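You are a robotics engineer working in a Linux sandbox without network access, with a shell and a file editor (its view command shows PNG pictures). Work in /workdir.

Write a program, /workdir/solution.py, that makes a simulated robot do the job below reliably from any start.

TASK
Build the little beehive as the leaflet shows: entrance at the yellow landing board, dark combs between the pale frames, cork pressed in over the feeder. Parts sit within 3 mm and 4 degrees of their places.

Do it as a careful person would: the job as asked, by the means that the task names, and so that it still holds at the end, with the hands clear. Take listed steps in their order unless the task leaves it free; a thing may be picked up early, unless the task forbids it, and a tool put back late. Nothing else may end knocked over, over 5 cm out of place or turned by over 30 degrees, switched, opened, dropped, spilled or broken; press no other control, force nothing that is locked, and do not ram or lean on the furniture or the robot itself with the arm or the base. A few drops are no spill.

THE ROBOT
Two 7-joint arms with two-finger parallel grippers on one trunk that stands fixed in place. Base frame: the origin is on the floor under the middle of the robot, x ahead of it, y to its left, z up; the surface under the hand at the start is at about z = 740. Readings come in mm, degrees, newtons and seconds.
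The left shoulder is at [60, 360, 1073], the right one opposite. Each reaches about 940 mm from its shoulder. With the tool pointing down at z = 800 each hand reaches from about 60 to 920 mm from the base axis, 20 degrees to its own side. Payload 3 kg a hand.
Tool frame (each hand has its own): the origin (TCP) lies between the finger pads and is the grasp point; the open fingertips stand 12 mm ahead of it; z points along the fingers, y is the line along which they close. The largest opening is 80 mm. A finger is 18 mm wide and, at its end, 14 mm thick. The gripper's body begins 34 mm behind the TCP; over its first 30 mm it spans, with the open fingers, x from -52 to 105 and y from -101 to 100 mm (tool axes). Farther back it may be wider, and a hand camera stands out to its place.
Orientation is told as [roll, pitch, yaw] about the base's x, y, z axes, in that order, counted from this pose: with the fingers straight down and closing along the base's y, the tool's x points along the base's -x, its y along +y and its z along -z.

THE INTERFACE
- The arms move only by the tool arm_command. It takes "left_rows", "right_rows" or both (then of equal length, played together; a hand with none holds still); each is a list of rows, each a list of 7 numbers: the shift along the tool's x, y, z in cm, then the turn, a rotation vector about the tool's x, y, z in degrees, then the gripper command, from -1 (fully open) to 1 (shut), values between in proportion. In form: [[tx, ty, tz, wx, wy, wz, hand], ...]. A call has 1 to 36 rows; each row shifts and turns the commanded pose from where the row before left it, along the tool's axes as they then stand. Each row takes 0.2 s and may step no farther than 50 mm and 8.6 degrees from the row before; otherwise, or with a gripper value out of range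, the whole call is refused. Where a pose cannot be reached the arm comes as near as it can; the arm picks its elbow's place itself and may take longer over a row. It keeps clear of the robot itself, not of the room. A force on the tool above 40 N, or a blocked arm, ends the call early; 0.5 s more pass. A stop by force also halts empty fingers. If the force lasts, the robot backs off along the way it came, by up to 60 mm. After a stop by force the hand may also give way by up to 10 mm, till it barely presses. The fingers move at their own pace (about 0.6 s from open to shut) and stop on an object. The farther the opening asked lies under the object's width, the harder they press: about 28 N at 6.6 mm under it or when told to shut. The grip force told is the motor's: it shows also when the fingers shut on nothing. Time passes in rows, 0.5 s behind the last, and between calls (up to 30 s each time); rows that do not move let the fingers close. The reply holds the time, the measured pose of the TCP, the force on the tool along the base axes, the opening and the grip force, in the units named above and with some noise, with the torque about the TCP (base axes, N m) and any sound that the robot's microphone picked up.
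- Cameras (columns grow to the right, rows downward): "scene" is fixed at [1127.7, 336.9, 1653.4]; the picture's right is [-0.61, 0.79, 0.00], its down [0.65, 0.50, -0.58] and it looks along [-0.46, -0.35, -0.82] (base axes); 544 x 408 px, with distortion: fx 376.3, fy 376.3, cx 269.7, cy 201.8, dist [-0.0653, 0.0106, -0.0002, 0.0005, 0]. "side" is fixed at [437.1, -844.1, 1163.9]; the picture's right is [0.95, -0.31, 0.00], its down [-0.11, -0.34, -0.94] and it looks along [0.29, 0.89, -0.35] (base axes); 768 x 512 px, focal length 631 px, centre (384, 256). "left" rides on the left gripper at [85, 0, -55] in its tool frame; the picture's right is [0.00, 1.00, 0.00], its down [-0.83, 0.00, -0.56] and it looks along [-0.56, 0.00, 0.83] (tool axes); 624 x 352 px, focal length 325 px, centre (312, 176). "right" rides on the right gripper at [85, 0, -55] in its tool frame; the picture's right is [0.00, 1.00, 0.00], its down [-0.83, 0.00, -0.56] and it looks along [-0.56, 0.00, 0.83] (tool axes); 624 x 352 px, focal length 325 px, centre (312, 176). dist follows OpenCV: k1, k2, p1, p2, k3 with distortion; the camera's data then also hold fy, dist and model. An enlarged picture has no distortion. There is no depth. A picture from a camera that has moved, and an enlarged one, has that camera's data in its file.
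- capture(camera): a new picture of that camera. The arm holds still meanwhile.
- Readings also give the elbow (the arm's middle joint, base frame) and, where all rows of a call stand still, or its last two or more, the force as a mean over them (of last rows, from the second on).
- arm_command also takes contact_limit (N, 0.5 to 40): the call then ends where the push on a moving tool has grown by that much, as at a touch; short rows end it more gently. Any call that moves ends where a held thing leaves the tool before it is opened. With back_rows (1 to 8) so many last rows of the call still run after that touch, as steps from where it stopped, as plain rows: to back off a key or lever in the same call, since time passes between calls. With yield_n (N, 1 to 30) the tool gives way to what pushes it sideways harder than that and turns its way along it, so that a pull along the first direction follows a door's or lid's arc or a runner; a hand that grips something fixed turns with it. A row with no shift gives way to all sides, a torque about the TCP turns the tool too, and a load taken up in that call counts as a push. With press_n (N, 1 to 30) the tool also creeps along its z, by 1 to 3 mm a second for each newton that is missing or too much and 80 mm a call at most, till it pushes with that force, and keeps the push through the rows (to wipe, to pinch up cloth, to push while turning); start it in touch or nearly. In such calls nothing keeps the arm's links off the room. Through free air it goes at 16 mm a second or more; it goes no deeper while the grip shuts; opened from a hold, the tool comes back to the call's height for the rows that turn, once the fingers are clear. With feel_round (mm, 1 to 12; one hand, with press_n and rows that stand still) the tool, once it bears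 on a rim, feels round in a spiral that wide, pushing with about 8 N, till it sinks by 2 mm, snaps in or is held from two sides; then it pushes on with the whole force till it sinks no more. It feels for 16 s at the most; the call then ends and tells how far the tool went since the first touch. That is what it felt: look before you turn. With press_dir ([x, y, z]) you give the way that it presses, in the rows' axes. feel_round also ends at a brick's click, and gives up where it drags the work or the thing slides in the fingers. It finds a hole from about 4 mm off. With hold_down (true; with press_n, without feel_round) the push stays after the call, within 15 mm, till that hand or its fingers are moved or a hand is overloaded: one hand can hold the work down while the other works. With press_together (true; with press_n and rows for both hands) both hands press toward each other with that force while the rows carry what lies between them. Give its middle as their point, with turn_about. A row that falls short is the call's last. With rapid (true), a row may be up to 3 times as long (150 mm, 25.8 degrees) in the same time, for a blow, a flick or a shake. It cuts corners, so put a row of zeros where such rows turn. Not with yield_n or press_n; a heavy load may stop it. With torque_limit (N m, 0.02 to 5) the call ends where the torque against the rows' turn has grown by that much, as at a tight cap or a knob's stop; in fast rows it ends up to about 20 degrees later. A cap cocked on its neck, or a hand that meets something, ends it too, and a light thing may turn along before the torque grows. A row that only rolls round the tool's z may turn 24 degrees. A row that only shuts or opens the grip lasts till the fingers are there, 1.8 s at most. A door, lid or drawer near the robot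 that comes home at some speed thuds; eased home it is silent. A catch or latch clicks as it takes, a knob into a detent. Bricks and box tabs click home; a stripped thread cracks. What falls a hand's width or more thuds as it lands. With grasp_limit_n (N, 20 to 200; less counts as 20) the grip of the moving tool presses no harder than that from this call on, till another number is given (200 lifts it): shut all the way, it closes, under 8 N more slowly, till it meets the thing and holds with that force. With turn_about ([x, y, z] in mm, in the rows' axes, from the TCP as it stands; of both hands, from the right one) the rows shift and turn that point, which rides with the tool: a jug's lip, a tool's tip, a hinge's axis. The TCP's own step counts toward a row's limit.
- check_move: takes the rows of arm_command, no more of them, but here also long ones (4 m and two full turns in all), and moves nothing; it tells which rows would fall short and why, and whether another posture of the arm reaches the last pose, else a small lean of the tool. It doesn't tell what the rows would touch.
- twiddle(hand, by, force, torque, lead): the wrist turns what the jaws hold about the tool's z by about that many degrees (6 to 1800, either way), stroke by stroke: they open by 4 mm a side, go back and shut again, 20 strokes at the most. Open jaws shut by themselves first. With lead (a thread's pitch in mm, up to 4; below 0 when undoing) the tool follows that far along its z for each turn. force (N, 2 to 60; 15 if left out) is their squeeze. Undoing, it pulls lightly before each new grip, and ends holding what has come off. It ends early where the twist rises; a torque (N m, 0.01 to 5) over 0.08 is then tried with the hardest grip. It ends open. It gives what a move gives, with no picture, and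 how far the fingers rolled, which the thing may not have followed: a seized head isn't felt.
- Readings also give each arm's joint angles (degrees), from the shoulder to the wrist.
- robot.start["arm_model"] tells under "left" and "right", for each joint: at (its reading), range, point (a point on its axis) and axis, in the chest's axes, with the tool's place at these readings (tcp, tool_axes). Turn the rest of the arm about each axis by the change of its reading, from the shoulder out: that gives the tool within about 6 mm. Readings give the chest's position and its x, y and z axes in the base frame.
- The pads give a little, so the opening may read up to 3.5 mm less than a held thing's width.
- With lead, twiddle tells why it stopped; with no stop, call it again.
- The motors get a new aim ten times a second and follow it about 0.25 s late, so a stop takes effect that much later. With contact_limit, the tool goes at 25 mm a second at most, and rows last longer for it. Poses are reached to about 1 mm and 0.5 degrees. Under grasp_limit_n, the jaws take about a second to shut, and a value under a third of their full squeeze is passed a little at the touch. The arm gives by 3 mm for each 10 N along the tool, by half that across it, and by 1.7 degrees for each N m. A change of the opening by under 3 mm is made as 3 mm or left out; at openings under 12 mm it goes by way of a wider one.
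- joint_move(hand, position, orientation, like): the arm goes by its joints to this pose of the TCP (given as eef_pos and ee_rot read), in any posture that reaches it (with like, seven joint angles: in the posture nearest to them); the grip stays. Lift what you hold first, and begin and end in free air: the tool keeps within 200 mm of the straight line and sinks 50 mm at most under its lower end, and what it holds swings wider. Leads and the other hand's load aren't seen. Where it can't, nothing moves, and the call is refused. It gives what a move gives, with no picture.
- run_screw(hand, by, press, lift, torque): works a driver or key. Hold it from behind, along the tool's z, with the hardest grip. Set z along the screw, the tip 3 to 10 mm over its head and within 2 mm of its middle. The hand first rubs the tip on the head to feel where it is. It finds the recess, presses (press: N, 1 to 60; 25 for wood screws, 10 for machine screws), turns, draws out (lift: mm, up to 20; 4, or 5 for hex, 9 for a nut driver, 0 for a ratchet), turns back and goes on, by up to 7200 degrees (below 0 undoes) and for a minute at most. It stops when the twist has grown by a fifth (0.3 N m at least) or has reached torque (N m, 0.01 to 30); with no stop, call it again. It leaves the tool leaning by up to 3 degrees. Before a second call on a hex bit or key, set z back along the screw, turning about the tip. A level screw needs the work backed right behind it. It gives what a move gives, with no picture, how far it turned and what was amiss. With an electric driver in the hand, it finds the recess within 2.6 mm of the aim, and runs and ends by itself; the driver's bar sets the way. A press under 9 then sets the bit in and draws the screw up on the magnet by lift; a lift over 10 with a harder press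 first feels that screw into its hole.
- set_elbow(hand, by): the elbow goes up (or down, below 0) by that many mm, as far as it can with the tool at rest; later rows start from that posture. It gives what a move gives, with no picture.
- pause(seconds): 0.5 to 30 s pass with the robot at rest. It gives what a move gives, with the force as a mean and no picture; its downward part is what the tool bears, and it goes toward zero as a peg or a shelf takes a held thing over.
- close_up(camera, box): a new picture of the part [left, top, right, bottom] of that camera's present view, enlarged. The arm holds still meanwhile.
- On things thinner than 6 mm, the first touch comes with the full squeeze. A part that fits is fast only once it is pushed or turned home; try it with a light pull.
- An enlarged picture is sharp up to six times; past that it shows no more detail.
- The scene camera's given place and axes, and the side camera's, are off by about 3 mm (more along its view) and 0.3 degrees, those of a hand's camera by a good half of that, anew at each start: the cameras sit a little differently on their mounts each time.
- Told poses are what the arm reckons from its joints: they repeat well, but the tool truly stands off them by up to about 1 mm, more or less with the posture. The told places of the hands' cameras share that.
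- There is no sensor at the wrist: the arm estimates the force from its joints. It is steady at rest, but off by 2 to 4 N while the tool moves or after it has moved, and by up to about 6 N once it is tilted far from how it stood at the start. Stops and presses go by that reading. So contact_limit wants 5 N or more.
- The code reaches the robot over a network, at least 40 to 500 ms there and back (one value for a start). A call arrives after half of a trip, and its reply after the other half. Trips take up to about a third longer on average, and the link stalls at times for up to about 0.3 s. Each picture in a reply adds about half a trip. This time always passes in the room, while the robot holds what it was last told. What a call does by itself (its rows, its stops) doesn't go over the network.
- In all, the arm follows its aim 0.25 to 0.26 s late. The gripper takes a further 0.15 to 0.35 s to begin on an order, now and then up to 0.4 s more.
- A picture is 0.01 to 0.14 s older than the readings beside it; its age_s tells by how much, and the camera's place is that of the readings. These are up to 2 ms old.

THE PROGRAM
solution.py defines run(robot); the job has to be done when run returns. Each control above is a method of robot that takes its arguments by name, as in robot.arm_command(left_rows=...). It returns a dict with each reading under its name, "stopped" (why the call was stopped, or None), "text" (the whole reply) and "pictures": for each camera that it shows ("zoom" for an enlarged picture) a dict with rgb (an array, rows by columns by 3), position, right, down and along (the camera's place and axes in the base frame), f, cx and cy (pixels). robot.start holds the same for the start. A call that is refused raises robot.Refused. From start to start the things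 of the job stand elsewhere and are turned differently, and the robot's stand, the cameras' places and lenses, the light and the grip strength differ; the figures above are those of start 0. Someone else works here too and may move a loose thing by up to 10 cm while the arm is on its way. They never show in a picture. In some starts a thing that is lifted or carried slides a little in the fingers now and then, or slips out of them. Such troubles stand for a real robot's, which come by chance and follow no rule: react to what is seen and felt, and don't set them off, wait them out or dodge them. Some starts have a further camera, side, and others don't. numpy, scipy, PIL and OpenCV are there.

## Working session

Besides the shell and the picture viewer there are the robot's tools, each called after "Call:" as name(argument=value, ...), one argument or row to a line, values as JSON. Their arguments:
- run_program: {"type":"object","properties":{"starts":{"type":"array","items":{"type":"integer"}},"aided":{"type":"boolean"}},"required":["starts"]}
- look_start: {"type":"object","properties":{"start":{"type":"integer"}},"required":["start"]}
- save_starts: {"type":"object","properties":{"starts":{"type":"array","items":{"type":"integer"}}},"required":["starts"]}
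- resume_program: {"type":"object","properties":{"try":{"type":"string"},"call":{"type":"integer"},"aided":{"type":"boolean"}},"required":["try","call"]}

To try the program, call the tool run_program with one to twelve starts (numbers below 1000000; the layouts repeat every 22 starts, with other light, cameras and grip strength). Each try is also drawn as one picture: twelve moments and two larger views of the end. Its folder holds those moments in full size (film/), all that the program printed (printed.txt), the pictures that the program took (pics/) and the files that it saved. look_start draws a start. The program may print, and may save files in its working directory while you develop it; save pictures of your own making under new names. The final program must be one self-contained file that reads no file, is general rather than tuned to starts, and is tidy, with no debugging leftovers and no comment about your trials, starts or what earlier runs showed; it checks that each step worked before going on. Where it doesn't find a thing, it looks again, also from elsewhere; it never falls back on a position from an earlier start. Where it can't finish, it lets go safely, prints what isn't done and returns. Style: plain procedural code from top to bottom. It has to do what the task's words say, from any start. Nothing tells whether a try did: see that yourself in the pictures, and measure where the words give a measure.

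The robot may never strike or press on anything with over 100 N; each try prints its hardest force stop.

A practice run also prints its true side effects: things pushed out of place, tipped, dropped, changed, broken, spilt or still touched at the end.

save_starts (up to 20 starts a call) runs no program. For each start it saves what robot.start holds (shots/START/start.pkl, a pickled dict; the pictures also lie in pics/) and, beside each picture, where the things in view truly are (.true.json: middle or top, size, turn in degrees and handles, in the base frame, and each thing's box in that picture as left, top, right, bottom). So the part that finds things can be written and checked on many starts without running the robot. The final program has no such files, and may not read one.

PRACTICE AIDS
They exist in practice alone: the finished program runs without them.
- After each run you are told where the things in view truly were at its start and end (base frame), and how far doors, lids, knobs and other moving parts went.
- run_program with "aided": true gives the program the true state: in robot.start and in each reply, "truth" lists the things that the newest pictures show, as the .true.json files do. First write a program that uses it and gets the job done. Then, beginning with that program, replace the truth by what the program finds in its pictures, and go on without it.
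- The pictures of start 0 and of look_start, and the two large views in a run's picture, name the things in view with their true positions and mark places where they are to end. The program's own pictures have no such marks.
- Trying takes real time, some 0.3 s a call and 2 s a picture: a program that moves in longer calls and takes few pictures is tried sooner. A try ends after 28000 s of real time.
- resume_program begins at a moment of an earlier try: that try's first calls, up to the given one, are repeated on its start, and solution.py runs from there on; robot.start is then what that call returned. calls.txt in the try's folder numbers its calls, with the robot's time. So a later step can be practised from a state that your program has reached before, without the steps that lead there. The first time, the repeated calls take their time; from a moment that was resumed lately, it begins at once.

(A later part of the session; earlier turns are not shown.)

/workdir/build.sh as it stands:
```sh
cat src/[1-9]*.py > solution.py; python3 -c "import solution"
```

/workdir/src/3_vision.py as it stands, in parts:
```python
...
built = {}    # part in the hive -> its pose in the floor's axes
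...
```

```bash
cd /workdir && cat src/3_vision.py
```

```text
# ---------------------------------------------------------------- seeing

places = {}   # part -> its pose, as last seen
built = {}    # part in the hive -> its pose in the floor's axes
astray = set()    # parts that have fallen or jammed, and may lie anyhow
hands = {}    # side -> what is known of that hand

ON_TABLE = np.array([20, 20, 0.15, 0.03, 0.03, 10])    # how far a fit may move a part, in the part's axes
IN_STAND = np.array([20, 20, 0.3, 0.5, 0.1, 10])
LOOSE = np.array([20, 20, 20, 10, 10, 10])
HIVE = np.array([10, 10, 0.5, 0.08, 0.08, 5])
MOUNT_DOUBT = np.array([2, 2, 4, 0.25, 0.25, 0.25])    # how far off a camera may be, in its own axes
EYE_DOUBT = np.array([0.5, 0.5, 0.8, 0.08, 0.08, 0.08])    # the same, once it has been calibrated


def view_of(picture, side):
    """A hand camera's picture, made ready for matching."""
    told = np.eye(4)
    axes = np.c_[picture["right"], picture["down"], picture["along"]]
    told[:3, :3], told[:3, 3] = Rotation.from_matrix(axes).as_matrix(), picture["position"]
    image = np.log(cv2.GaussianBlur(picture["rgb"].astype(np.float32), (0, 0), 0.7) + 20)
    dx, dy = (cv2.Sobel(image, -1, *order, scale=1 / 8) for order in ((1, 0), (0, 1)))
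    slopes = np.array([norm(dx * np.cos(a) + dy * np.sin(a), axis=2) for a in np.arange(8) * np.pi / 8])
    lines = np.clip((slopes - np.roll(slopes, 4, 0) - 0.008) / 0.04, 0, 1).astype(np.float32)
    blockers = [(hand["tool"], hand_solids(hand["opening"]) + CAMERA_SOLIDS * (other != side))
                for other, hand in hands.items()]
    view = {"side": side, "told": told, "offset": hands[side]["mount"], "blockers": blockers,
            "f": picture["f"], "centre": np.array([picture["cx"], picture["cy"]]) - 0.5,
            "image": image, "lines": np.array([cv2.GaussianBlur(line, (0, 0), 1.3) for line in lines])}
    return {**view, "tints": tint(image), "gain": camera_gain(view)}


def tint(logs):
    """From the logarithms of red, green and blue: two hues and the brightness."""
    return logs[..., [0, 2, 1]] - logs[..., 1:2] * np.float32([1, 1, 0])


def camera_gain(view):
    """By how much the camera raises red, green and blue, judged by the bare table when it was last well in sight."""
    points = grid(np.arange(TABLE_X[0] + 45, 1000, 15), np.arange(TABLE_Y[0] + 45, TABLE_Y[1] - 45, 15), [TABLE])
    points = points[in_sight(view, None, np.eye(4), points)]
    rows, columns, _ = nearest_pixels(view, pixels(view, apply(inv(camera(view)), points)))
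    gains = (np.exp(view["image"][rows, columns]) - 20) / WOOD
    gains = gains[gains.max(1) < 1.22 * gains.min(1)]
    if len(gains) > 150:
        hands[view["side"]]["gain"] = np.median(gains, axis=0)
    return hands[view["side"]]["gain"]


def camera(view):
    return view["told"] @ twist(view["offset"])


def pixels(view, points):
    """Where points given in the camera's axes show."""
    return view["centre"] + view["f"] * points[..., :2] / np.maximum(points[..., 2:], 1)


def nearest_pixels(view, at):
    """Rows and columns at these picture positions, and whether they lie in the picture."""
    rows, columns = view["image"].shape[:2]
    inside = (at[..., 0] > 3) & (at[..., 0] < columns - 4) & (at[..., 1] > 3) & (at[..., 1] < rows - 4)
    at = np.where(inside[..., None], at + 0.5, 0).astype(int)
    return at[..., 1], at[..., 0], inside


def in_sight(view, name, T, points):
    """Which of a part's points the camera sees, with the part at T."""
    eye = camera(view)
    seen = nearest_pixels(view, pixels(view, apply(inv(eye) @ T, points)))[2]
    parts = [(place, shape_of(other)["solids"]) for other, place in {**places, name: T}.items() if other]
    for place, solids in parts + view["blockers"]:
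        back = inv(place)
        seen[seen] = ~hidden(apply(back @ T, points[seen]), (back @ eye)[:3, 3], solids)
    return seen


def likeness(view, seen, colours, shading=0.22):
    """How well tints of a picture agree with the colours, as this camera shows them."""
    wanted = tint(np.log(np.minimum(255, colours * view["gain"]) + 20))
    spread = np.hypot((0.05, 0.05, shading), tint(np.log(colours + 20)) * (0.1, 0.13, 0))
    return 1 / (1 + ((((seen - wanted) / spread) ** 2).sum(-1) / 4) ** 2)


def colour_match(view, points, colours):
    rows, columns, inside = nearest_pixels(view, pixels(view, points))
    return np.where(inside, likeness(view, view["tints"][rows, columns], colours), 0.3)


def edge_match(view, poses, points, ways):
    """For each pose, how well edges run through the points in the given ways."""
    poses = inv(camera(view)) @ poses
    at = pixels(view, apply(poses, points))
    along = pixels(view, apply(poses, points + ways)) - at
    across = np.round(np.arctan2(along[..., 0], -along[..., 1]) * 8 / np.pi).astype(int) % 8
    rows, columns, inside = nearest_pixels(view, at)
    return np.where(inside, view["lines"][across, rows, columns], 0.2).mean(-1)


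def best_match(name, views, T, poses):
    """Of the poses near T, the one whose edges agree best with the pictures."""
    model, scores = shape_of(name), np.zeros(len(poses))
    for view in views:
        seen = np.flatnonzero(in_sight(view, name, T, model["points"]))
        some = seen[::max(1, len(seen) // 100)]
        if len(some):
            scores += len(seen) * edge_match(view, poses, model["points"][some], model["ways"][some])
    return poses[scores.argmax()]


def find_edges(view, name, T, reach):
    """For a part's edge points in sight: the nearest edge in the picture, within about reach pixels (more if near)."""
    model = shape_of(name)
    seen = in_sight(view, name, T, model["points"])
    points, to_camera = model["points"][seen], inv(camera(view)) @ T
    if len(points) == 0:
        return points, np.zeros((0, 2)), np.zeros((0, 2)), np.zeros(0)
    at = pixels(view, apply(to_camera, points))
    along = pixels(view, apply(to_camera, points + model["ways"][seen])) - at
    along /= norm(along, axis=1, keepdims=True) + 1e-9
    across = along[:, ::-1] * (1, -1)
    reach = reach * np.clip(view["f"] / apply(to_camera, points)[:, 2:] / 2, 1, 2.5)
    steps = np.arange(-int(reach.max()) - 3, int(reach.max()) + 4)
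    profile = 0
    for k in range(-2, 3):
        line = ((at + k * along)[:, None] + steps[:, None] * across[:, None]).astype(np.float32)
        profile += cv2.remap(view["image"], line, None, cv2.INTER_LINEAR, borderMode=cv2.BORDER_REPLICATE) / 5
    slope = norm(profile[:, 2:] - profile[:, :-2], axis=2)
    before, here, after = slope[:, :-2], slope[:, 1:-1], slope[:, 2:]
    merit = ((here >= before) & (here > after)) * np.minimum(here, 0.3) * np.exp(-(steps[2:-2] / reach) ** 2)
    best = np.arange(len(points)), merit.argmax(1)
    offset = steps[2:-2][best[1]] + (0.5 * (before - after) / np.minimum(before - 2 * here + after, -1e-6))[best]
    found = merit[best] > 0
    weight = np.clip((here[best] - 0.03) / 0.1, 0, 1) * found
    return points, at + (offset * found)[:, None] * across, across, weight


def edge_misses(view, T, edges):
    """By how many pixels a part at T misses the edges found for it, and the pixels to a millimetre there.

    Also gives how these misses change with a twist of the part and with one of the camera.
    """
    points, at, across, _ = edges
    to_camera = inv(camera(view)) @ T
    seen = apply(to_camera, points)
    scale = view["f"] / seen[:, 2]
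    pull = scale[:, None] * np.c_[across, -(across * seen[:, :2]).sum(1) / seen[:, 2]]
    own = pull @ to_camera[:3, :3]
    return (((pixels(view, seen) - at) * across).sum(1), scale,
            np.c_[own, np.radians(np.cross(points, own))], -np.c_[pull, np.radians(np.cross(seen, pull))])


def edge_share(name, T, views):
    """The share of a part's edge points in sight that lie on edges of the pictures."""
    hits = []
    for view in views:
        edges = find_edges(view, name, T, 2)
        miss, scale, _, _ = edge_misses(view, T, edges)
        hits += list((edges[3] > 0.1) & (abs(miss) < np.hypot(0.85, 0.45 * scale)))
    return float(np.mean(hits)) if len(hits) >= 12 else 0.0


def fit_together(views, parts, reaches, eye_doubts=None):
    """Lays the edges of parts on those of the pictures, and gives the parts' poses.

    A part is given by its name, its likeliest pose, the doubt about that and the pose to begin from.
    The cameras named in eye_doubts are fitted along with the parts.
    """
    sides = list(eye_doubts or {})
    offsets = {view["side"]: view["offset"] for view in views}
    state = np.array([untwist(inv(likely) @ start) for _, likely, _, start in parts]
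                     + [offsets[side] - hands[side]["mount"] for side in sides])
    stiffness = 1 / np.ravel([doubt for _, _, doubt, _ in parts] + [eye_doubts[side] for side in sides]) ** 2
    for reach in reaches:
        blocks = []
        for view in views:
            for k, (name, likely, _, _) in enumerate(parts):
                T = likely @ twist(state[k])
                edges = find_edges(view, name, T, reach)
                miss, scale, by_part, by_eye = edge_misses(view, T, edges)
                slopes = np.zeros((len(miss), *state.shape))
                slopes[:, k] = by_part
                if view["side"] in sides:
                    slopes[:, len(parts) + sides.index(view["side"])] = by_eye
                blocks.append((miss, edges[3] / (1.5 + scale ** 2 / 2), np.hypot(reach / 3, 0.25 * scale) * np.clip(scale / 2, 1, reach / 1.5),
                               slopes.reshape(len(miss), state.size)))
        miss, weight, spread, slopes = (np.concatenate(column) for column in zip(*blocks))
        step = np.zeros(state.size)
        for _ in range(6):
            trust = weight / (1 + ((miss + slopes @ step) / spread) ** 2) ** 2
            step = np.linalg.solve(slopes.T @ (trust[:, None] * slopes) + np.diag(stiffness),
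                                   -slopes.T @ (trust * miss) - stiffness * state.ravel())
        state += step.reshape(state.shape)
        for view in views:
            if view["side"] in sides:
                view["offset"] = hands[view["side"]]["mount"] + state[len(parts) + sides.index(view["side"])]
    return [likely @ twist(moved) for (_, likely, _, _), moved in zip(parts, state)]


def fit(name, likely, views, doubt, reaches=(7, 5, 3.5, 2.5, 2, 1.5, 1.5), start=None):
    """The pose of one part, and the share of its edges that are matched."""
    T, = fit_together(views, [(name, likely, doubt, likely if start is None else start)], reaches)
    return T, edge_share(name, T, views)


def track(name, likely, views, doubt, others, start=None):
    """Fits a part that may have gone to one of the other poses."""
    here = fit(name, likely, views, doubt, (4, 3, 2.5, 2, 1.5), start)
    there = fit(name, likely, views, doubt, (4, 3, 2.5, 2, 1.5), best_match(name, views, here[0], others))
    return there if there[1] > here[1] + 0.04 else here


def colour_share(name, T, views):
    """How well the part's spots in sight have their colours."""
    model, matches = shape_of(name), [0.5]
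    for view in views:
        seen = in_sight(view, name, T, model["spots"])
        matches += list(colour_match(view, apply(inv(camera(view)) @ T, model["spots"][seen]), model["colours"][seen]))
    return np.mean(matches[1:] or matches)


def either_way(name, T, views, doubt):
    """Fits a part near T, also turned right round. Gives the better pose and the match's merit."""
    options = []
    for guess in (T, T @ pose(yaw=180)):
        U, share = fit(name, guess, views, doubt, (4, 3, 2.5, 2, 1.5))
        options.append((U, share * colour_share(name, U, views) ** 0.6))
    return options[int(options[1][1] > options[0][1] + 0.03)]


def taken(name, T):
    """Whether another part is known to be where this one would be."""
    middle = apply(T, shape_of(name)["bounds"].mean(0))
    return any((planes[:, :3] @ apply(inv(place), middle) - planes[:, 3]).max() < 4
               for other, place in places.items() if other != name for planes in shape_of(other)["solids"])


def guesses_for(name, view, near):
    """The likeliest poses of a waiting part, anywhere in a picture and turned anyhow."""
    model, rest = shape_of(name), shift(z=TABLE + WAITING[kind(name)])
    overhead = apply(inv(rest), (0, 0, 5000))
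    on_top = ~np.any([hidden(model["spots"], eye, model["solids"])
                      for eye in apply(inv(rest), grid(both(600), both(600), [5000]))], axis=0)
    marks, colours = apply(rest, model["spots"][on_top]), model["colours"][on_top]
    outline = np.flatnonzero(~hidden(model["points"], overhead, model["solids"]))
    outline = outline[apply(rest, model["points"][outline])[:, 2] > marks[:, 2].min() - 3]
    outline = outline[::max(1, len(outline) // 120)]
    to_camera = inv(camera(view))

    anchors = grid(np.arange(TABLE_X[0], 1000, 2.5), np.arange(*TABLE_Y, 2.5), [marks[0, 2]])
    if near is not None:
        anchors = anchors[norm(anchors[:, :2] - near[:2, 3], axis=1) < 280]
    anchors = anchors[colour_match(view, apply(to_camera, anchors), colours[0]) > 0.4]
    anchors = anchors[::max(1, round(len(anchors) / 5000))]
    if len(anchors) == 0:
        return []
    span = norm(marks[:, :2] - marks[0, :2], axis=1).max()
    poses, scores = [], []
    for yaw in np.arange(0, 360, 360 / round(span * 1.3)):
        turn = pose(yaw=yaw)
        origins = anchors - apply(turn, marks[0])
        score = colour_match(view, apply(to_camera, origins[:, None] + apply(turn, marks)), colours).mean(1)
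        best = np.argsort(-score)[:600]
        poses.append(twist(np.c_[origins[best], np.zeros((len(best), 3))]) @ turn @ rest)
        scores.append(score[best])
    poses, scores = np.concatenate(poses), np.concatenate(scores)
    best = np.argsort(-scores)[:12000]
    poses = poses[best]
    scores = scores[best] * edge_match(view, poses, model["points"][outline], model["ways"][outline])

    guesses = []
    while len(guesses) < 3 and scores.max() > 0.1:
        guess = poses[scores.argmax()]
        like = norm(poses[:, :3, 3] - guess[:3, 3], axis=1) < 8
        if span > 30:
            like &= abs((poses[:, :3, 0] * guess[:3, 0]).sum(1)) > 0.95
        scores[like] = 0
        if not taken(name, guess):
            guesses.append(guess)
    return guesses


def search(name, views, doubt, near=None):
    """Looks all over some pictures for a waiting part. Gives its pose and the match's merit."""
    options = [either_way(name, fit(name, guess, views, doubt, (7, 5, 3.5))[0], views, doubt)
               for view in views for guess in guesses_for(name, view, near)]
    return max((option for option in options if not taken(name, option[0])), key=lambda option: option[1], default=(None, 0))


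def blocks(ignore):
    """The corners of each convex piece of the known parts."""
    return [apply(place, corners) for name, place in places.items() if name not in ignore
            for corners in shape_of(name)["corners"]]


def map_cells(points):
    return np.clip((points[..., :2] - (300, -800)) / 2 + 0.5, 0, (549, 799)).astype(np.int32)


def relief(ignore, margin):
    """A map of how high the table and the known parts stand, each widened by the margin."""
    chart = np.zeros((800, 550), np.float32)
    for block in sorted([grid(TABLE_X, TABLE_Y, [TABLE])] + blocks(ignore), key=lambda block: block[:, 2].max()):
        cv2.fillConvexPoly(chart, cv2.convexHull(map_cells(block)), float(block[:, 2].max()))
    return cv2.dilate(chart, cv2.getStructuringElement(cv2.MORPH_ELLIPSE, (margin + 1, margin + 1)))


def height_over(chart, points):
    cells = map_cells(points)
    return points[..., 2] - chart[cells[..., 1], cells[..., 0]]


def backdrop(view, name):
    """Draws the table and the other known parts. Gives each pixel's depth, and the colour that is to be expected there."""
    rows, columns = view["image"].shape[:2]
    rays = np.c_[(grid(np.arange(0.5, rows, 2), np.arange(0.5, columns, 2))[:, ::-1] - view["centre"]) / view["f"],
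                 np.ones(rows * columns // 4)]
    depths, colours = np.full(len(rays), 3000.0), np.zeros((len(rays), 3))
    for other, place in {**places, "table": np.eye(4)}.items():
        model, eye = shape_of(other), inv(place) @ camera(view)
        ways = rays @ eye[:3, :3].T
        near = np.flatnonzero(first_hits(eye[:3, 3], ways, [box(*model["bounds"].T)["planes"]])[0] < depths * (other != name))
        lengths, which, _ = first_hits(eye[:3, 3], ways[near], model["solids"])
        nearer = lengths < depths[near]
        depths[near[nearer]], colours[near[nearer]] = lengths[nearer], model["paints"][which[nearer]]
    for place, solids in view["blockers"]:
        eye = inv(place) @ camera(view)
        depths = np.minimum(depths, first_hits(eye[:3, 3], rays @ eye[:3, :3].T, solids)[0])
    return (values.reshape(rows // 2, columns // 2, -1).repeat(2, 0).repeat(2, 1) for values in (depths, colours))


def evidence_in(view, name):
    """How much each pixel speaks for each of a part's solids rather than for the known scene, and the scene's depth."""
    def shows(colour):
        return np.max([likeness(view, view["tints"], colour * light, 0.13) for light in LIGHTS], axis=0)

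    depths, expected = backdrop(view, name)
    explained = np.where(expected.any(2), 0.25, 0.6)
    for colour in np.unique(expected[::2, ::2].reshape(-1, 3), axis=0):
        region = cv2.dilate((expected == colour).all(2).astype(np.uint8), np.ones((5, 5), np.uint8))
        explained = np.maximum(explained, region * shows(colour))
    colours, which = np.unique(shape_of(name)["paints"], axis=0, return_inverse=True)
    return np.array([shows(colour) - explained for colour in colours], np.float32)[which.ravel()], depths[..., 0]


def skin_match(skin, views, evidence, poses):
    """For each pose, how much the pictures speak for the part's being there, and how much of it they show."""
    points, normals, which = skin
    matched, shown = 0, 1e-6
    for view, (chart, depths) in zip(views, evidence):
        to_camera = inv(camera(view)) @ poses
        seen = apply(to_camera, points)
        rows, columns, inside = nearest_pixels(view, pixels(view, seen))
        eyes = -np.einsum("nij,ni->nj", to_camera[:, :3, :3], to_camera[:, :3, 3])
        areas = np.maximum(0, eyes @ normals.T - (points * normals).sum(1)) / norm(eyes, axis=1, keepdims=True)
        areas *= inside & (seen[..., 2] < depths[rows, columns] + 4)
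        matched += (areas * chart[which, rows, columns]).mean(1)
        shown += areas.mean(1)
    return matched / len(views), shown / len(views)


def climb(rate, poses, centre, sizes, dice):
    """Improves each pose by random steps of the given sizes. Gives the poses, the best first."""
    for size in sizes:
        steps = dice.normal(size=(len(poses), 14, 6)) * size * dice.choice([0.3, 1], (len(poses), 14, 6))
        steps[:, 0] = 0
        tried = poses[:, None] @ shift(*centre) @ twist(steps) @ shift(*-centre)
        rates = rate(tried.reshape(-1, 4, 4)).reshape(len(poses), -1)
        poses = tried[np.arange(len(poses)), rates.argmax(1)]
    return poses[np.argsort(-rates.max(1))]


def distinct(poses, centre, count, distance, angle):
    """The first few of the poses that differ from each other."""
    kept = []
    for T in poses:
        if len(kept) < count and not any(norm(apply(T, centre) - apply(K, centre)) < distance and apart(T, K)[1] <= angle
                                         for K in kept):
            kept.append(T)
    return kept


def overlap(name, T):
    """The share of a part's edge points that lie well within the table, or within parts that have no room for it."""
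    points = apply(T, shape_of(name)["points"])
    return np.mean((gap(points, [name, *STANDS, *["cover"] * (name == "cork")]) < -2) | (points[:, 2] < TABLE - 2.5))


def stood(name, T, up):
    """The pose next to T in which the part stands on the table with its axis up pointing upward."""
    model = shape_of(name)
    centre = apply(T, model["bounds"].mean(0))
    tip = Rotation.align_vectors([(0, 0, 1)], [T[:3, :3] @ up])[0].as_rotvec(degrees=True)
    T = shift(*centre) @ turns(tip) @ shift(*-centre) @ T
    return shift(z=TABLE - apply(T, np.concatenate(model["corners"]))[:, 2].min()) @ T


def search_loose(name, views, target, guesses):
    """Looks in several pictures of a place for a part that may lie anyhow. Gives its pose and the match's merit."""
    dice, model = np.random.default_rng(0), shape_of(name)
    centre, size = model["bounds"].mean(0), np.ptp(model["bounds"], axis=0)
    skin, evidence = skin_of(model, dice), [evidence_in(view, name) for view in views]
    ground = relief([name, *STANDS], 0)

    def rate(poses, count):
        sunk = np.mean(height_over(ground, apply(poses, skin[0][:40])) < -12, axis=1)
        remote = np.maximum(0, norm(apply(poses, centre[None])[:, 0, :2] - target, axis=1) / 180 - 1)
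        return skin_match([trait[:count] for trait in skin], views, evidence, poses)[0] - 0.05 * (sunk + remote)

    def judge(guess, reaches):
        T, share = fit(name, guess, views, LOOSE, reaches)
        matched, shown = np.ravel(skin_match(skin, views, evidence, T[None]))
        trace("option", T, share, matched, shown, overlap(name, T), share * max(0, matched) * (1 - overlap(name, T)) ** 4)
        return share * max(0, matched) * (1 - overlap(name, T)) ** 4, T, share

    seeds = grid(np.arange(TABLE_X[0] - 20, 1100, 7), np.arange(*TABLE_Y, 7), np.arange(TABLE + 6, TABLE + 200, 8))
    seeds, chance = seeds[height_over(ground, seeds) > 0], 0
    for view, (chart, depths) in zip(views, evidence):
        seen = apply(inv(camera(view)), seeds)
        rows, columns, inside = nearest_pixels(view, pixels(view, seen))
        chance += cv2.blur(chart.max(0), (7, 7))[rows, columns] * inside * (seen[:, 2] < depths[rows, columns])
    chance = np.exp(5 * chance - norm(seeds[:, :2] - target, axis=1) / 60)
    seeds = seeds[dice.choice(len(seeds), 600, p=chance / chance.sum())]
    poses = shifts(seeds) @ turns(Rotation.random(len(seeds), dice).as_rotvec(degrees=True)) @ shift(*-centre)
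    stride = np.r_[np.full(3, size.max() / 100), 1, 1, 1]
    poses = climb(lambda poses: rate(poses, 50), poses, centre, np.outer([40, 40, 30, 30, 20, 20, 15, 15], stride), dice)
    poses = climb(lambda poses: rate(poses, 120), poses[:150], centre, np.outer([20, 15, 15, 10, 10, 7, 7, 5], stride), dice)

    quarter_turns = turns(Rotation.create_group("O").as_rotvec(degrees=True))
    alike = [shift(*centre) @ turn @ shift(*-centre) for turn in quarter_turns if abs(abs(turn[:3, :3]) @ size - size).max() < 35]
    poses = np.array([T @ turn for T in distinct(poses, centre, 6, 0.3 * size.max(), 30) for turn in alike] * 2 + guesses)
    poses = climb(lambda poses: rate(poses, 240), poses, centre, np.outer([8, 8, 5, 5, 4, 3, 3, 2, 2, 1], stride), dice)

    options = [judge(guess, (8, 6, 4, 3, 2, 1.5)) for guess in [*guesses, *distinct(poses, centre, 14, 8, 12)]]
    for _ in range(2):
        best = distinct([T for _, T, _ in sorted(options, key=lambda option: -option[0])], centre, 3, 5, 8)
        again = [best[0] @ turn for turn in alike]
        again += [stood(name, T, max([*np.eye(3), *-np.eye(3)], key=lambda axis: axis @ T[2, :3])) for T in again]
        again += [T @ shift(*centre) @ twist(dice.normal(size=6) * 2.5) @ shift(*-centre) for T in best * 3]
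        again = np.array(again)
        options += [judge(guess, (5, 3.5, 2.5, 2, 1.5)) for guess in distinct(again[np.argsort(-rate(again, 240))], centre, 18, 1, 2)]
    _, T, share = max(options, key=lambda option: option[0])
    return T, share
```

```bash
cd /workdir && cp -r src src_ctx8 && sh build.sh && cat tplan.py | head -60; ls runs | tail -30
```

```text
"""plans recovery offline for the recorded drop cases at their true poses"""
import sys,time,pickle,numpy as np,solution as S,drops
C=list(drops.cases()); TT=pickle.load(open('v/loose_truth.pkl','rb'))
start=pickle.load(open('runs/027_start66/replies.pkl','rb'))[0]
for k in map(int,sys.argv[1:]) if len(sys.argv)>1 else range(len(C)):
    side,name,seats,vs,t,target=drops.setup(*C[k]); S.places[name]=TT[k]
    for s in S.hands: S.hands[s].update(arm=S.arm_of(start,s),failed=[])
    side=S.nearer_hand(side,S.middle(name)); t0=time.time()
    print('==',k,name,side,S.middle(name).round(),round(S.angle_of(TT[k][2,2])))
    if S.proper_grasp(side,name,seats) is None and not S.makeshift(side,name) and name in S.WALLS+S.FRAMES:
        try: o,tools=S.plan_slide(side,name); S.trace('slide',o,tools[0],tools[-1])
        except S.Setback as e: print(e)
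    print('   ',round(time.time()-t0,1),'s')
023_start47
024_start47
025_start1000
025_start1001
025_start1002
025_start1003
025_start1004
025_start1005
025_start1006
025_start1007
026_start1000
026_start1008
026_start1009
026_start1010
026_start1011
026_start1012
026_start1013
026_start1014
026_start1015
026_start1016
026_start1017
026_start1018
027_start64
027_start65
027_start66
027_start67
028_start66
029_start66
030_start66
031_start66
```

Call:
run_program(
  starts=[68,69,70,71],
)

```text
start 68: the program ran to its end; ended at 715 s after 401 calls; force stops 0; side effects: none; picture: runs/032_start68/film.png
truly, at the start (base frame, mm): hive floor middle [870.0, 30.0, 802.0], turned -109.0 degrees; long wall middle [748.0, 299.0, 802.0], turned 73.0 degrees; long wall middle [797.0, 284.0, 802.0], turned 73.0 degrees; entrance wall middle [652.0, 328.0, 802.0], turned -107.0 degrees; vent wall middle [701.0, 313.0, 802.0], turned -107.0 degrees; foundation frame middle [632.0, -448.0, 794.0], turned -4.0 degrees; comb frame middle [642.0, -299.0, 794.0], turned -4.0 degrees; comb frame middle [646.0, -249.0, 794.0], turned -4.0 degrees; foundation frame middle [636.0, -399.0, 794.0], turned -4.0 degrees; frame feeder middle [639.0, -349.0, 794.0], turned -4.0 degrees; inner cover middle [656.0, -32.0, 757.0], turned -90.0 degrees; hive roof middle [838.0, -296.0, 780.0], turned -100.0 degrees; cork middle [607.0, 173.0, 752.0], turned -84.0 degrees; slotted stand middle [639.0, -349.0, 754.0], turned -4.0 degrees; slotted stand middle [726.0, 305.0, 754.0], turned -107.0 degrees
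truly, at the end (base frame, mm): hive floor middle [670.0, 4.0, 802.0], turned -100.0 degrees; long wall middle [605.0, -4.0, 812.0], turned -100.0 degrees; long wall middle [728.0, -26.0, 812.0], turned 80.0 degrees; entrance wall middle [683.0, 80.0, 812.0], turned -10.0 degrees; vent wall middle [650.0, -109.0, 812.0], turned -10.0 degrees; foundation frame middle [661.0, -46.0, 812.0], turned -10.0 degrees; comb frame middle [672.0, 16.0, 812.0], turned -10.0 degrees; comb frame middle [667.0, -16.0, 812.0], turned -10.0 degrees; foundation frame middle [677.0, 48.0, 812.0], turned -10.0 degrees; frame feeder middle [656.0, -78.0, 812.0], turned -10.0 degrees; inner cover middle [666.0, -15.0, 876.0], turned -100.0 degrees; hive roof middle [667.0, -15.0, 893.0], turned -100.0 degrees; cork middle [654.0, -78.0, 873.0], turned -76.0 degrees; slotted stand middle [639.0, -349.0, 754.0], turned -4.0 degrees
 0.3    0.     0.1] err [-0.2 -0.7  1.1 -0.3  0.  -0.1] F [1.  0.3 1.9] w 27.8 
The hive is built.

start 69: the program ran to its end; ended at 929 s after 423 calls; force stops 0; side effects: none; picture: runs/032_start69/film.png
truly, at the start (base frame, mm): hive floor middle [878.0, 11.0, 802.0], turned -95.0 degrees; long wall middle [720.0, 320.0, 802.0], turned 102.0 degrees; long wall middle [771.0, 331.0, 802.0], turned 102.0 degrees; entrance wall middle [622.0, 300.0, 802.0], turned -78.0 degrees; vent wall middle [673.0, 310.0, 802.0], turned -78.0 degrees; foundation frame middle [612.0, -369.0, 794.0], turned -1.0 degrees; comb frame middle [614.0, -219.0, 794.0], turned -1.0 degrees; comb frame middle [614.0, -169.0, 794.0], turned -1.0 degrees; foundation frame middle [613.0, -319.0, 794.0], turned -1.0 degrees; frame feeder middle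 [613.0, -269.0, 794.0], turned -1.0 degrees; inner cover middle [673.0, 21.0, 757.0], turned -87.0 degrees; hive roof middle [832.0, -304.0, 780.0], turned -109.0 degrees; cork middle [608.0, 184.0, 752.0], turned -84.0 degrees; slotted stand middle [613.0, -269.0, 754.0], turned -1.0 degrees; slotted stand middle [698.0, 316.0, 754.0], turned -78.0 degrees
truly, at the end (base frame, mm): hive floor middle [671.0, 17.0, 802.0], turned -100.0 degrees; long wall middle [605.0, 8.0, 812.0], turned -100.0 degrees; long wall middle [729.0, -13.0, 812.0], turned 80.0 degrees; entrance wall middle [683.0, 93.0, 812.0], turned -10.0 degrees; vent wall middle [651.0, -97.0, 812.0], turned -10.0 degrees; foundation frame middle [678.0, 61.0, 812.0], turned -10.0 degrees; comb frame middle [673.0, 29.0, 812.0], turned -10.0 degrees; comb frame middle [668.0, -2.0, 812.0], turned -10.0 degrees; foundation frame middle [661.0, -34.0, 812.0], turned -10.0 degrees; frame feeder middle [656.0, -66.0, 812.0], turned -10.0 degrees; inner cover middle [667.0, -1.0, 876.0], turned -100.0 degrees; hive roof middle [666.0, -2.0, 893.0], turned -100.0 degrees; cork middle [657.0, -64.0, 873.0], turned -58.0 degrees
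2   -0.1    0.1] err [-0.6 -0.9  0.4  0.2 -0.1 -0.1] F [-0.5 -0.8  2.6] w 27.9 
The hive is built.

start 70: the program ran to its end; ended at 716 s after 384 calls; force stops 0; side effects: none; picture: runs/032_start70/film.png
truly, at the start (base frame, mm): hive floor middle [856.0, 38.0, 802.0], turned -78.0 degrees; long wall middle [808.0, 306.0, 802.0], turned 96.0 degrees; long wall middle [860.0, 312.0, 802.0], turned 96.0 degrees; entrance wall middle [709.0, 296.0, 802.0], turned -84.0 degrees; vent wall middle [760.0, 301.0, 802.0], turned -84.0 degrees; foundation frame middle [624.0, -359.0, 794.0], turned 2.0 degrees; comb frame middle [617.0, -209.0, 794.0], turned 2.0 degrees; comb frame middle [615.0, -159.0, 794.0], turned 2.0 degrees; foundation frame middle [622.0, -309.0, 794.0], turned 2.0 degrees; frame feeder middle [619.0, -259.0, 794.0], turned 2.0 degrees; inner cover middle [638.0, 12.0, 757.0], turned -96.0 degrees; hive roof middle [853.0, -288.0, 780.0], turned -96.0 degrees; cork middle [632.0, 223.0, 752.0], turned -94.0 degrees; slotted stand middle [619.0, -259.0, 754.0], turned 2.0 degrees; slotted stand middle [786.0, 304.0, 754.0], turned -84.0 degrees
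truly, at the end (base frame, mm): hive floor middle [671.0, 40.0, 802.0], turned -99.0 degrees; long wall middle [606.0, 32.0, 812.0], turned -99.0 degrees; long wall middle [730.0, 11.0, 812.0], turned 81.0 degrees; entrance wall middle [684.0, 116.0, 812.0], turned -9.0 degrees; vent wall middle [652.0, -74.0, 812.0], turned -9.0 degrees; foundation frame middle [678.0, 85.0, 812.0], turned 170.0 degrees; comb frame middle [668.0, 22.0, 812.0], turned -10.0 degrees; comb frame middle [674.0, 53.0, 812.0], turned -10.0 degrees; foundation frame middle [663.0, -10.0, 812.0], turned -10.0 degrees; frame feeder middle [657.0, -42.0, 812.0], turned -10.0 degrees; inner cover middle [669.0, 21.0, 876.0], turned -100.0 degrees; hive roof middle [668.0, 21.0, 893.0], turned -100.0 degrees; cork middle [658.0, -42.0, 873.0], turned -83.0 degrees
1    0.1    0.1] err [ 0.6  0.  -0.2 -0.1  0.1 -0.1] F [-0.3  1.2  0.2] w 27.8 
The hive is built.

start 71: the program ran to its end; ended at 802 s after 405 calls; force stops 0; side effects: none; picture: runs/032_start71/film.png
truly, at the start (base frame, mm): hive floor middle [850.0, 54.0, 802.0], turned -89.0 degrees; long wall middle [693.0, 292.0, 802.0], turned 89.0 degrees; long wall middle [745.0, 291.0, 802.0], turned 89.0 degrees; entrance wall middle [593.0, 294.0, 802.0], turned -91.0 degrees; vent wall middle [645.0, 293.0, 802.0], turned -91.0 degrees; foundation frame middle [620.0, -424.0, 794.0], turned 0.0 degrees; comb frame middle [620.0, -274.0, 794.0], turned 0.0 degrees; comb frame middle [620.0, -224.0, 794.0], turned 0.0 degrees; foundation frame middle [620.0, -374.0, 794.0], turned 0.0 degrees; frame feeder middle [620.0, -324.0, 794.0], turned 0.0 degrees; inner cover middle [658.0, -9.0, 757.0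], turned -87.0 degrees; hive roof middle [827.0, -288.0, 780.0], turned -85.0 degrees; cork middle [633.0, 195.0, 752.0], turned -72.0 degrees; slotted stand middle [671.0, 293.0, 754.0], turned -91.0 degrees; slotted stand middle [620.0, -324.0, 754.0], turned 0.0 degrees
truly, at the end (base frame, mm): hive floor middle [668.0, 7.0, 802.0], turned -99.0 degrees; long wall middle [604.0, -2.0, 812.0], turned -99.0 degrees; long wall middle [727.0, -22.0, 812.0], turned 81.0 degrees; entrance wall middle [681.0, 83.0, 812.0], turned -9.0 degrees; vent wall middle [650.0, -107.0, 812.0], turned -9.0 degrees; foundation frame middle [676.0, 51.0, 812.0], turned -9.0 degrees; comb frame middle [665.0, -12.0, 812.0], turned -9.0 degrees; comb frame middle [671.0, 19.0, 812.0], turned -9.0 degrees; foundation frame middle [660.0, -43.0, 812.0], turned -9.0 degrees; frame feeder middle [655.0, -76.0, 812.0], turned -9.0 degrees; inner cover middle [665.0, -11.0, 876.0], turned -99.0 degrees; hive roof middle [665.0, -11.0, 893.0], turned -100.0 degrees; cork middle [654.0, -74.0, 873.0], turned -50.0 degrees
2   -0.1    0. ] err [ 0.   0.1 -0.4 -0.2 -0.1 -0. ] F [-0.7  0.7 -0.6] w 27.8 
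The hive is built.
```

```bash
cd /workdir && for s in 68 69 70 71; do echo == $s; grep -nE "Setback|RECOVER|snap|refused|Traceback|seat |thud|Stopped" runs/032_start$s/printed.txt | cut -c1-170; done
```

```text
== 68
95:#85 seat long wall 2 1.74
126:#112 seat long wall 1 0.91
157:#139 seat entrance wall 3.28
188:#166 seat vent wall 2.23
223:#197 seat feeder 1.70
255:#226 seat comb 1 1.17
285:#253 seat comb 2 1.35
316:#281 seat pale frame 1 0.84
342:Setback: the pale frame 2 did not go between the walls
365:#325 seat pale frame 2 1.08
390:#347 seat cover 0.93
416:  #373 t665.8 l n6 [655.4 -78.1 897.1   0.1  -0.1 -45.1] err [ -1.3   0.  -11.7  -0.1  -0.1   0.1] F [-3.5  5.4 18.9] w 0.0  heard: snap
420:#377 seat cork 1.61 0.98
445:#399 seat roof 0.89
== 69
92:#82 seat long wall 2 1.42
124:#110 seat long wall 1 0.80
157:#139 seat entrance wall 0.55
187:#165 seat vent wall 0.89
220:#194 seat feeder 1.91
251:#222 seat comb 1 1.11
280:#248 seat comb 2 1.88
311:#276 seat pale frame 1 1.73
342:#304 seat pale frame 2 2.20
367:#326 seat cover 1.34
397:  #356 t755.7 l n6 [657.2 -64.  897.3   0.   -0.2 -45. ] err [ -0.4   0.1 -14.6  -0.   -0.2  -0. ] F [-10.1   4.8  22. ] w 0.0  heard: snap
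401:#360 seat cork 1.00 0.97
411:  #369 t784.3 r n8 [ 831.6 -304.   980.2    0.1    0.1   71.7] err [ 0.3 -0.2 -0.2 -0.1  0.1 -0.2] F [-0.1  0.2  2.6] w 0.0 stopped in row 8 (right hand): the held th
412:Setback: the roof slipped out of the fingers
413:#369 RECOVER roof
476:  #388 t840.1 l n17 [ 463.3  341.2 1147.9   -0.1  -21.5  -32.5] err [ 63.6  62.8 -30.1  -7.9  11.4 -15.6] F [-1.   0.1 -1.2] w 80.1 stopped in row 10 (right hand): th
477:Setback: the roof slipped out of the fingers
478:#388 RECOVER roof
557:#421 seat roof 1.14
== 70
93:#83 seat long wall 2 0.22
125:#111 seat long wall 1 0.80
158:#140 seat entrance wall 0.55
187:#165 seat vent wall 0.97
220:#194 seat feeder 1.42
250:#221 seat comb 1 1.51
279:#247 seat comb 2 1.34
310:#275 seat pale frame 1 1.36
341:#303 seat pale frame 2 1.23
367:#326 seat cover 1.78
396:  #355 t662.7 l n6 [658.6 -42.  897.4   0.1  -0.4 -45.2] err [ -0.2   0.4 -17.7  -0.1  -0.4   0.2] F [-7.4  5.9 30.5] w 0.0  heard: snap
400:#359 seat cork 1.08 0.98
426:#382 seat roof 1.37
== 71
94:#84 seat long wall 2 0.91
128:#113 seat long wall 1 1.10
161:#142 seat entrance wall 0.59
193:#170 seat vent wall 0.67
227:#200 seat feeder 1.63
259:#229 seat comb 1 1.28
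291:#258 seat comb 2 1.37
323:#287 seat pale frame 1 1.49
352:#313 seat pale frame 2 1.67
379:#337 seat cover 1.30
389:Setback: the fingers missed the cork
421:  #377 t745.8 l n6 [655.5 -73.2 897.7  -0.1  -0.4 -44.9] err [  0.1  -0.1 -12.1   0.1  -0.4  -0.1] F [-5.8  2.1 20.5] w 0.0  heard: snap
425:#381 seat cork 1.18 0.98
450:#403 seat roof 0.56
```

```bash
cd /workdir && sed -n 403,560p runs/032_start69/printed.txt | grep -v " option " | cut -c1-230
```

```text
  #361 t767.5 l n19 [ 459.4  246.9 1157.4   -0.1  -33.1  -49.8] err [-0.1 -0.8 -0.1 -0.  -0.1 -0.2] F [-1.2  0.4 -2.3] w 80.1 
  #362 t772.1 r n16 [ 830.4 -305.6  979.5    0.2    0.1   71.3] err [ 0.1  0.3  0.5 -0.2  0.1 -0. ] F [0.  0.1 2.9] w 31.6 
#363 confirm roof [ 831.4 -303.8  739.9    0.    -0.  -108.5] 0.95 [ 830.7 -305.6  740.     0.     0.  -108.7]
  #364 t775.1 r n7 [ 831.  -303.9  867.3    0.2    0.1   71.3] err [ 0.2  0.4  0.6 -0.2  0.1  0.2] F [ 0.3 -0.9  2.8] w 31.6 
#365 confirm roof [ 831.6 -303.6  739.8   -0.    -0.  -108.5] 0.97 [ 831.4 -303.8  740.     0.     0.  -108.5]
  #366 t779.0 r n8 [ 831.5 -304.4  817.2    0.2    0.1   71.3] err [ 0.7 -0.2  0.8 -0.2  0.1  0.2] F [0.6 1.  5.4] w 31.6 
  #367 t780.4 r n1 [ 831.4 -304.3  817.3    0.1    0.1   71.7] err [ 0.7 -0.1  0.7 -0.1  0.1 -0.2] F [0.  1.1 4.8] w 15.8 
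  #368 t782.0 r n4 [ 831.1 -304.6  845.     0.2    0.1   71.8] err [ 1.1  0.1  1.  -0.2  0.1 -0.3] F [ 0.4  0.8 -0.6] w 15.8 
  #369 t784.3 r n8 [ 831.6 -304.   980.2    0.1    0.1   71.7] err [ 0.3 -0.2 -0.2 -0.1  0.1 -0.2] F [-0.1  0.2  2.6] w 0.0 stopped in row 8 (right hand): the held thing left the tool; the commanded pose  heard: thud
Setback: the roof slipped out of the fingers
#369 RECOVER roof
  #370 t785.5 r n2 [ 831.6 -303.9  980.1    0.2    0.1   71.8] err [-0.1  0.   0.1 -0.1  0.  -0.1] F [0.2 0.4 2.4] w 0.0 
  #371 t789.7 l n17 [ 469.1  520.  1129.6   -0.2   -0.1    0. ] err [ 0.9  0.   0.4  0.2 -0.1  0. ] F [-1.9 -0.8 -0.7] w 80.1 
  #372 t794.0 r n14 [ 805.  -377.5 1084.3    0.3   -3.   129.8] err [-0.4 -0.  -0.  -0.3 -0.   0.2] F [0.6 0.3 2.6] w 80.1 
  #374 t799.0 r n18 [ 776.8 -323.1 1099.5   -0.1   10.7   50.3] err [ 0.1  0.4 -0.3  0.2 -0.3 -0.3] F [-1.4  1.1  4.2] w 80.1 
  #376 t804.4 r n20 [ 716.6 -223.9 1067.8    0.1  -10.8  -34.9] err [-0.4 -0.3 -0.2 -0.1  0.2 -0.1] F [ 0.4 -1.3  2.6] w 80.1 
#377 locate roof [ 846.7 -306.4  739.2   -0.    -0.1   61.7] 0.90 
#377 proper 13.06 61.04
  #378 t816.7 r n1 [ 716.6 -223.8 1089.8    0.2  -10.9  -34.9] err [-0.1 -0.1  0.2 -0.2  0.  -0.1] F [-1.   0.   3.2] w 32.5 
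  #379 t820.1 r n0 [ 810.4 -309.6 1090.3    0.1    0.1   61.7] err [ 0.6 -0.  -0.3 -0.1  0.2 -0. ] F [1.5 0.2 4. ] w 32.5 
#379 joints [  4.   42.6  -0.3  52.5   0.1  85.  -58. ] [  3.49  42.47   0.7   52.86  -0.4   84.61 -57.64]
#380 reach every row is in reach
  #381 t822.5 r n6 [ 846.1 -306.3 1009.5    0.1    0.1   61.6] err [-0.   0.6  0.5 -0.1  0.2  0.1] F [0.  0.1 3.2] w 32.5 
  #382 t825.5 r n11 [ 846.6 -306.   876.7    0.     0.1   61.6] err [-0.5  0.3  0.5 -0.   0.2  0.1] F [1.  0.2 4.9] w 32.5 
  #383 t827.9 r n8 [ 846.7 -306.2  848.7    0.     0.1   61.6] err [-0.4  0.1  0.5 -0.   0.2  0.1] F [ 1.6 -1.2  3.6] w 32.5 
  #384 t831.2 r n12 [ 846.6 -305.9  816.5    0.     0.1   61.6] err [-0.8  0.4  1.  -0.   0.2  0.1] F [1.4 0.3 4. ] w 32.5 
  #385 t832.6 r n1 [ 846.8 -306.1  817.4    0.     0.1   61.6] err [-0.7  0.2  0.1 -0.   0.2  0.1] F [1.1 0.  3.9] w 15.8 
  #386 t834.3 r n4 [ 846.6 -306.2  844.4    0.1    0.1   61.6] err [-0.6  0.3  1.1 -0.1  0.2  0.1] F [ 1.3 -1.3 -1.4] w 15.8 
  #387 t837.3 r n11 [ 845.1 -306.7 1019.5    0.1    0.1   61.7] err [-0.5 -0.3  0.5 -0.1  0.2 -0. ] F [ 0.1 -0.4  0.2] w 15.8 
  #388 t840.1 l n17 [ 463.3  341.2 1147.9   -0.1  -21.5  -32.5] err [ 63.6  62.8 -30.1  -7.9  11.4 -15.6] F [-1.   0.1 -1.2] w 80.1 stopped in row 10 (right hand): the held thing left the tool; the commanded pose heard: thud
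Setback: the roof slipped out of the fingers
#388 RECOVER roof
  #389 t841.3 r n2 [ 845.  -306.9 1019.8    0.     0.1   61.6] err [-0.3 -0.3  0.2 -0.   0.2  0.1] F [-0.9  0.1  2.4] w 0.0 
  #390 t844.8 l n13 [ 469.2  520.4 1129.6    0.2   -0.2    0. ] err [ 0.8  0.4  0.4 -0.2 -0.2 -0. ] F [-1.1 -2.  -2.1] w 80.1 
  #391 t849.2 r n15 [ 805.  -380.1 1084.5    0.2   -2.8  129.9] err [ 0.3 -0.2 -0.3 -0.2  0.2  0.1] F [ 0.  -0.2  3.4] w 80.1 
  #393 t854.2 r n18 [ 777.6 -326.  1099.5    0.1   11.4   50.2] err [-1.1 -0.4 -0.6 -0.1  0.4 -0.2] F [-0.7  0.3  3.9] w 80.1 
  #395 t859.6 r n20 [ 730.1 -225.6 1067.4   -0.1  -11.   -35. ] err [ 0.3  0.7  0.   0.1 -0.   0. ] F [ 1.9 -1.3  4.1] w 80.1 
#396 locate roof [ 843.5 -307.4  739.3   -0.    -0.2   61.6] 0.90 
#396 proper 9.90 60.87
  #397 t872.5 r n1 [ 729.9 -225.7 1089.8   -0.1  -11.   -35. ] err [ 0.3  0.3  0.1  0.1 -0.   0. ] F [0.8 0.2 2.8] w 31.6 
  #398 t876.0 r n0 [ 809.  -309.9 1089.3    0.1   -0.1   61.8] err [ 0.   0.4  0.7 -0.1  0.1 -0.2] F [ 0.4 -0.5  3.9] w 31.6 
#398 joints [  1.6  42.1   4.   53.7  -2.6  84.4 -57. ] [  3.39  41.85   0.71  53.94  -0.32  84.11 -57.63]
#399 reach every row is in reach
  #400 t878.4 r n6 [ 842.8 -308.3 1009.8    0.1   -0.1   61.7] err [ 0.7  0.2  0.2 -0.1  0.1 -0.1] F [-0.5 -0.2  5.1] w 31.6 
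  #401 t881.5 r n11 [ 843.2 -308.2  877.6    0.    -0.1   61.7] err [ 0.4 -0.2 -0.3 -0.   0.1 -0.1] F [ 0.5 -0.5  4.4] w 31.6 
  #402 t883.9 r n8 [ 842.9 -308.   849.     0.    -0.1   61.7] err [ 0.5  0.2  0.3 -0.   0.1 -0.1] F [0.9 0.  5.8] w 31.6 
  #403 t887.1 r n12 [ 843.4 -308.   817.3    0.    -0.1   61.7] err [ 0.6 -0.1  0.1 -0.   0.1 -0.1] F [ 0.1 -0.6  5.5] w 31.6 
  #404 t888.6 r n1 [ 843.3 -308.   817.3    0.    -0.1   61.7] err [ 0.7  0.   0.1 -0.   0.1 -0.1] F [-0.8 -0.1  6. ] w 15.8 
  #405 t890.2 r n4 [ 843.3 -308.1  845.1    0.1   -0.1   61.7] err [ 0.7 -0.   0.3 -0.1  0.1 -0.1] F [ 0.7  1.6 -0.2] w 15.8 
  #406 t893.2 r n11 [ 843.6 -308.2 1019.4    0.1   -0.1   61.7] err [ 0.6 -0.4  0.6 -0.1  0.1 -0.1] F [0.8 0.2 0.2] w 15.8 
  #407 t897.5 l n17 [ 460.8  247.6 1157.9    0.1  -32.9  -50. ] err [-0.6  0.8 -0.3 -0.1  0.1  0. ] F [-1.9  0.7 -0.1] w 80.1 
  #408 t901.3 r n15 [666.7  -0.3 983.7  -0.1   0.   80.3] err [ 0.6  0.6  0.2  0.1 -0.   0.1] F [ 0.4  1.  -0.2] w 15.8 
#410 hive left [667.3  -0.6 739.9   0.    0.  -99.5] 0.91
#410 measure roof [ 0.43  0.12 -2.75 -0.06  0.09  0.13] 0.80 each [0.96 0.9  0.   0.92] [666.8  -0.6 739.8   0.   -0.  -99.6]
  #411 t904.6 r n2 [666.7  -1.5 961.2  -0.1   0.   80.3] err [0.4 0.2 0.4 0.2 0.1 0. ] F [-0.7  1.6  0.8] w 15.8 
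#413 hive left [667.3  -0.5 739.8   0.    0.  -99.5] 0.88
#413 measure roof [ 0.37  0.15 -2.82 -0.01  0.11  0.11] 0.79 each [0.98 0.86 0.   0.88] [667.   -0.9 739.9   0.    0.  -99.6]
  #414 t908.0 r n3 [667.1  -2.3 954.6  -0.1   0.   80.3] err [ 0.8 -0.2  0.1  0.1  0.1  0. ] F [-0.6  1.   0.4] w 15.8 
  #415 t909.4 r n3 [666.8  -1.5 954.7  -0.1   0.   80.3] err [ 0.9 -0.   0.1  0.1  0.1  0. ] F [-0.4  1.4  0.2] w 15.8 
  #416 t913.5 r n16 [666.6  -1.6 933.5  -0.1  -0.1  80.3] err [ 1.   0.2 -0.7  0.1  0.   0. ] F [0.8 1.1 4.3] w 15.8 
#416 down [-0.27  0.29 -0.2  -0.1   0.02 -0.03]
  #417 t914.7 r n1 [666.4  -1.5 932.2  -0.1  -0.1  80.3] err [1.  0.4 0.6 0.1 0.  0. ] F [-0.7  1.3  4.1] w 27.9 
  #418 t916.1 r n3 [666.6  -1.1 961.8  -0.1  -0.1  80.3] err [0.5 0.3 1.  0.1 0.  0. ] F [-0.3  0.9  2.7] w 27.9 
  #419 t917.6 r n3 [ 666.7   -1.4 1009.9   -0.1   -0.1   80.3] err [0.8 0.1 0.1 0.1 0.  0. ] F [0.7 0.8 2.9] w 27.9 
#421 hive left [667.3  -0.3 739.9   0.    0.  -99.5] 0.91
#421 measure roof [-0.56  0.68 -0.44  0.    0.07 -0.08] 0.92 each [0.97 0.94 0.   0.92] [666.9  -0.2 739.9   0.    0.  -99.6]
#421 seat roof 1.14
  #422 t923.7 l n17 [ 469.5  520.4 1130.    -0.2   -0.1    0.3] err [ 0.5  0.4  0.   0.2 -0.1 -0.3] F [-0.3  0.8 -0.3] w 80.1 
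  #423 t928.5 r n20 [ 470.6 -520.9 1129.6   -0.2   -0.1    0.1] err [-0.6 -0.9  0.4  0.2 -0.1 -0.1] F [-0.5 -0.8  2.6] w 27.9 
The hive is built.
```

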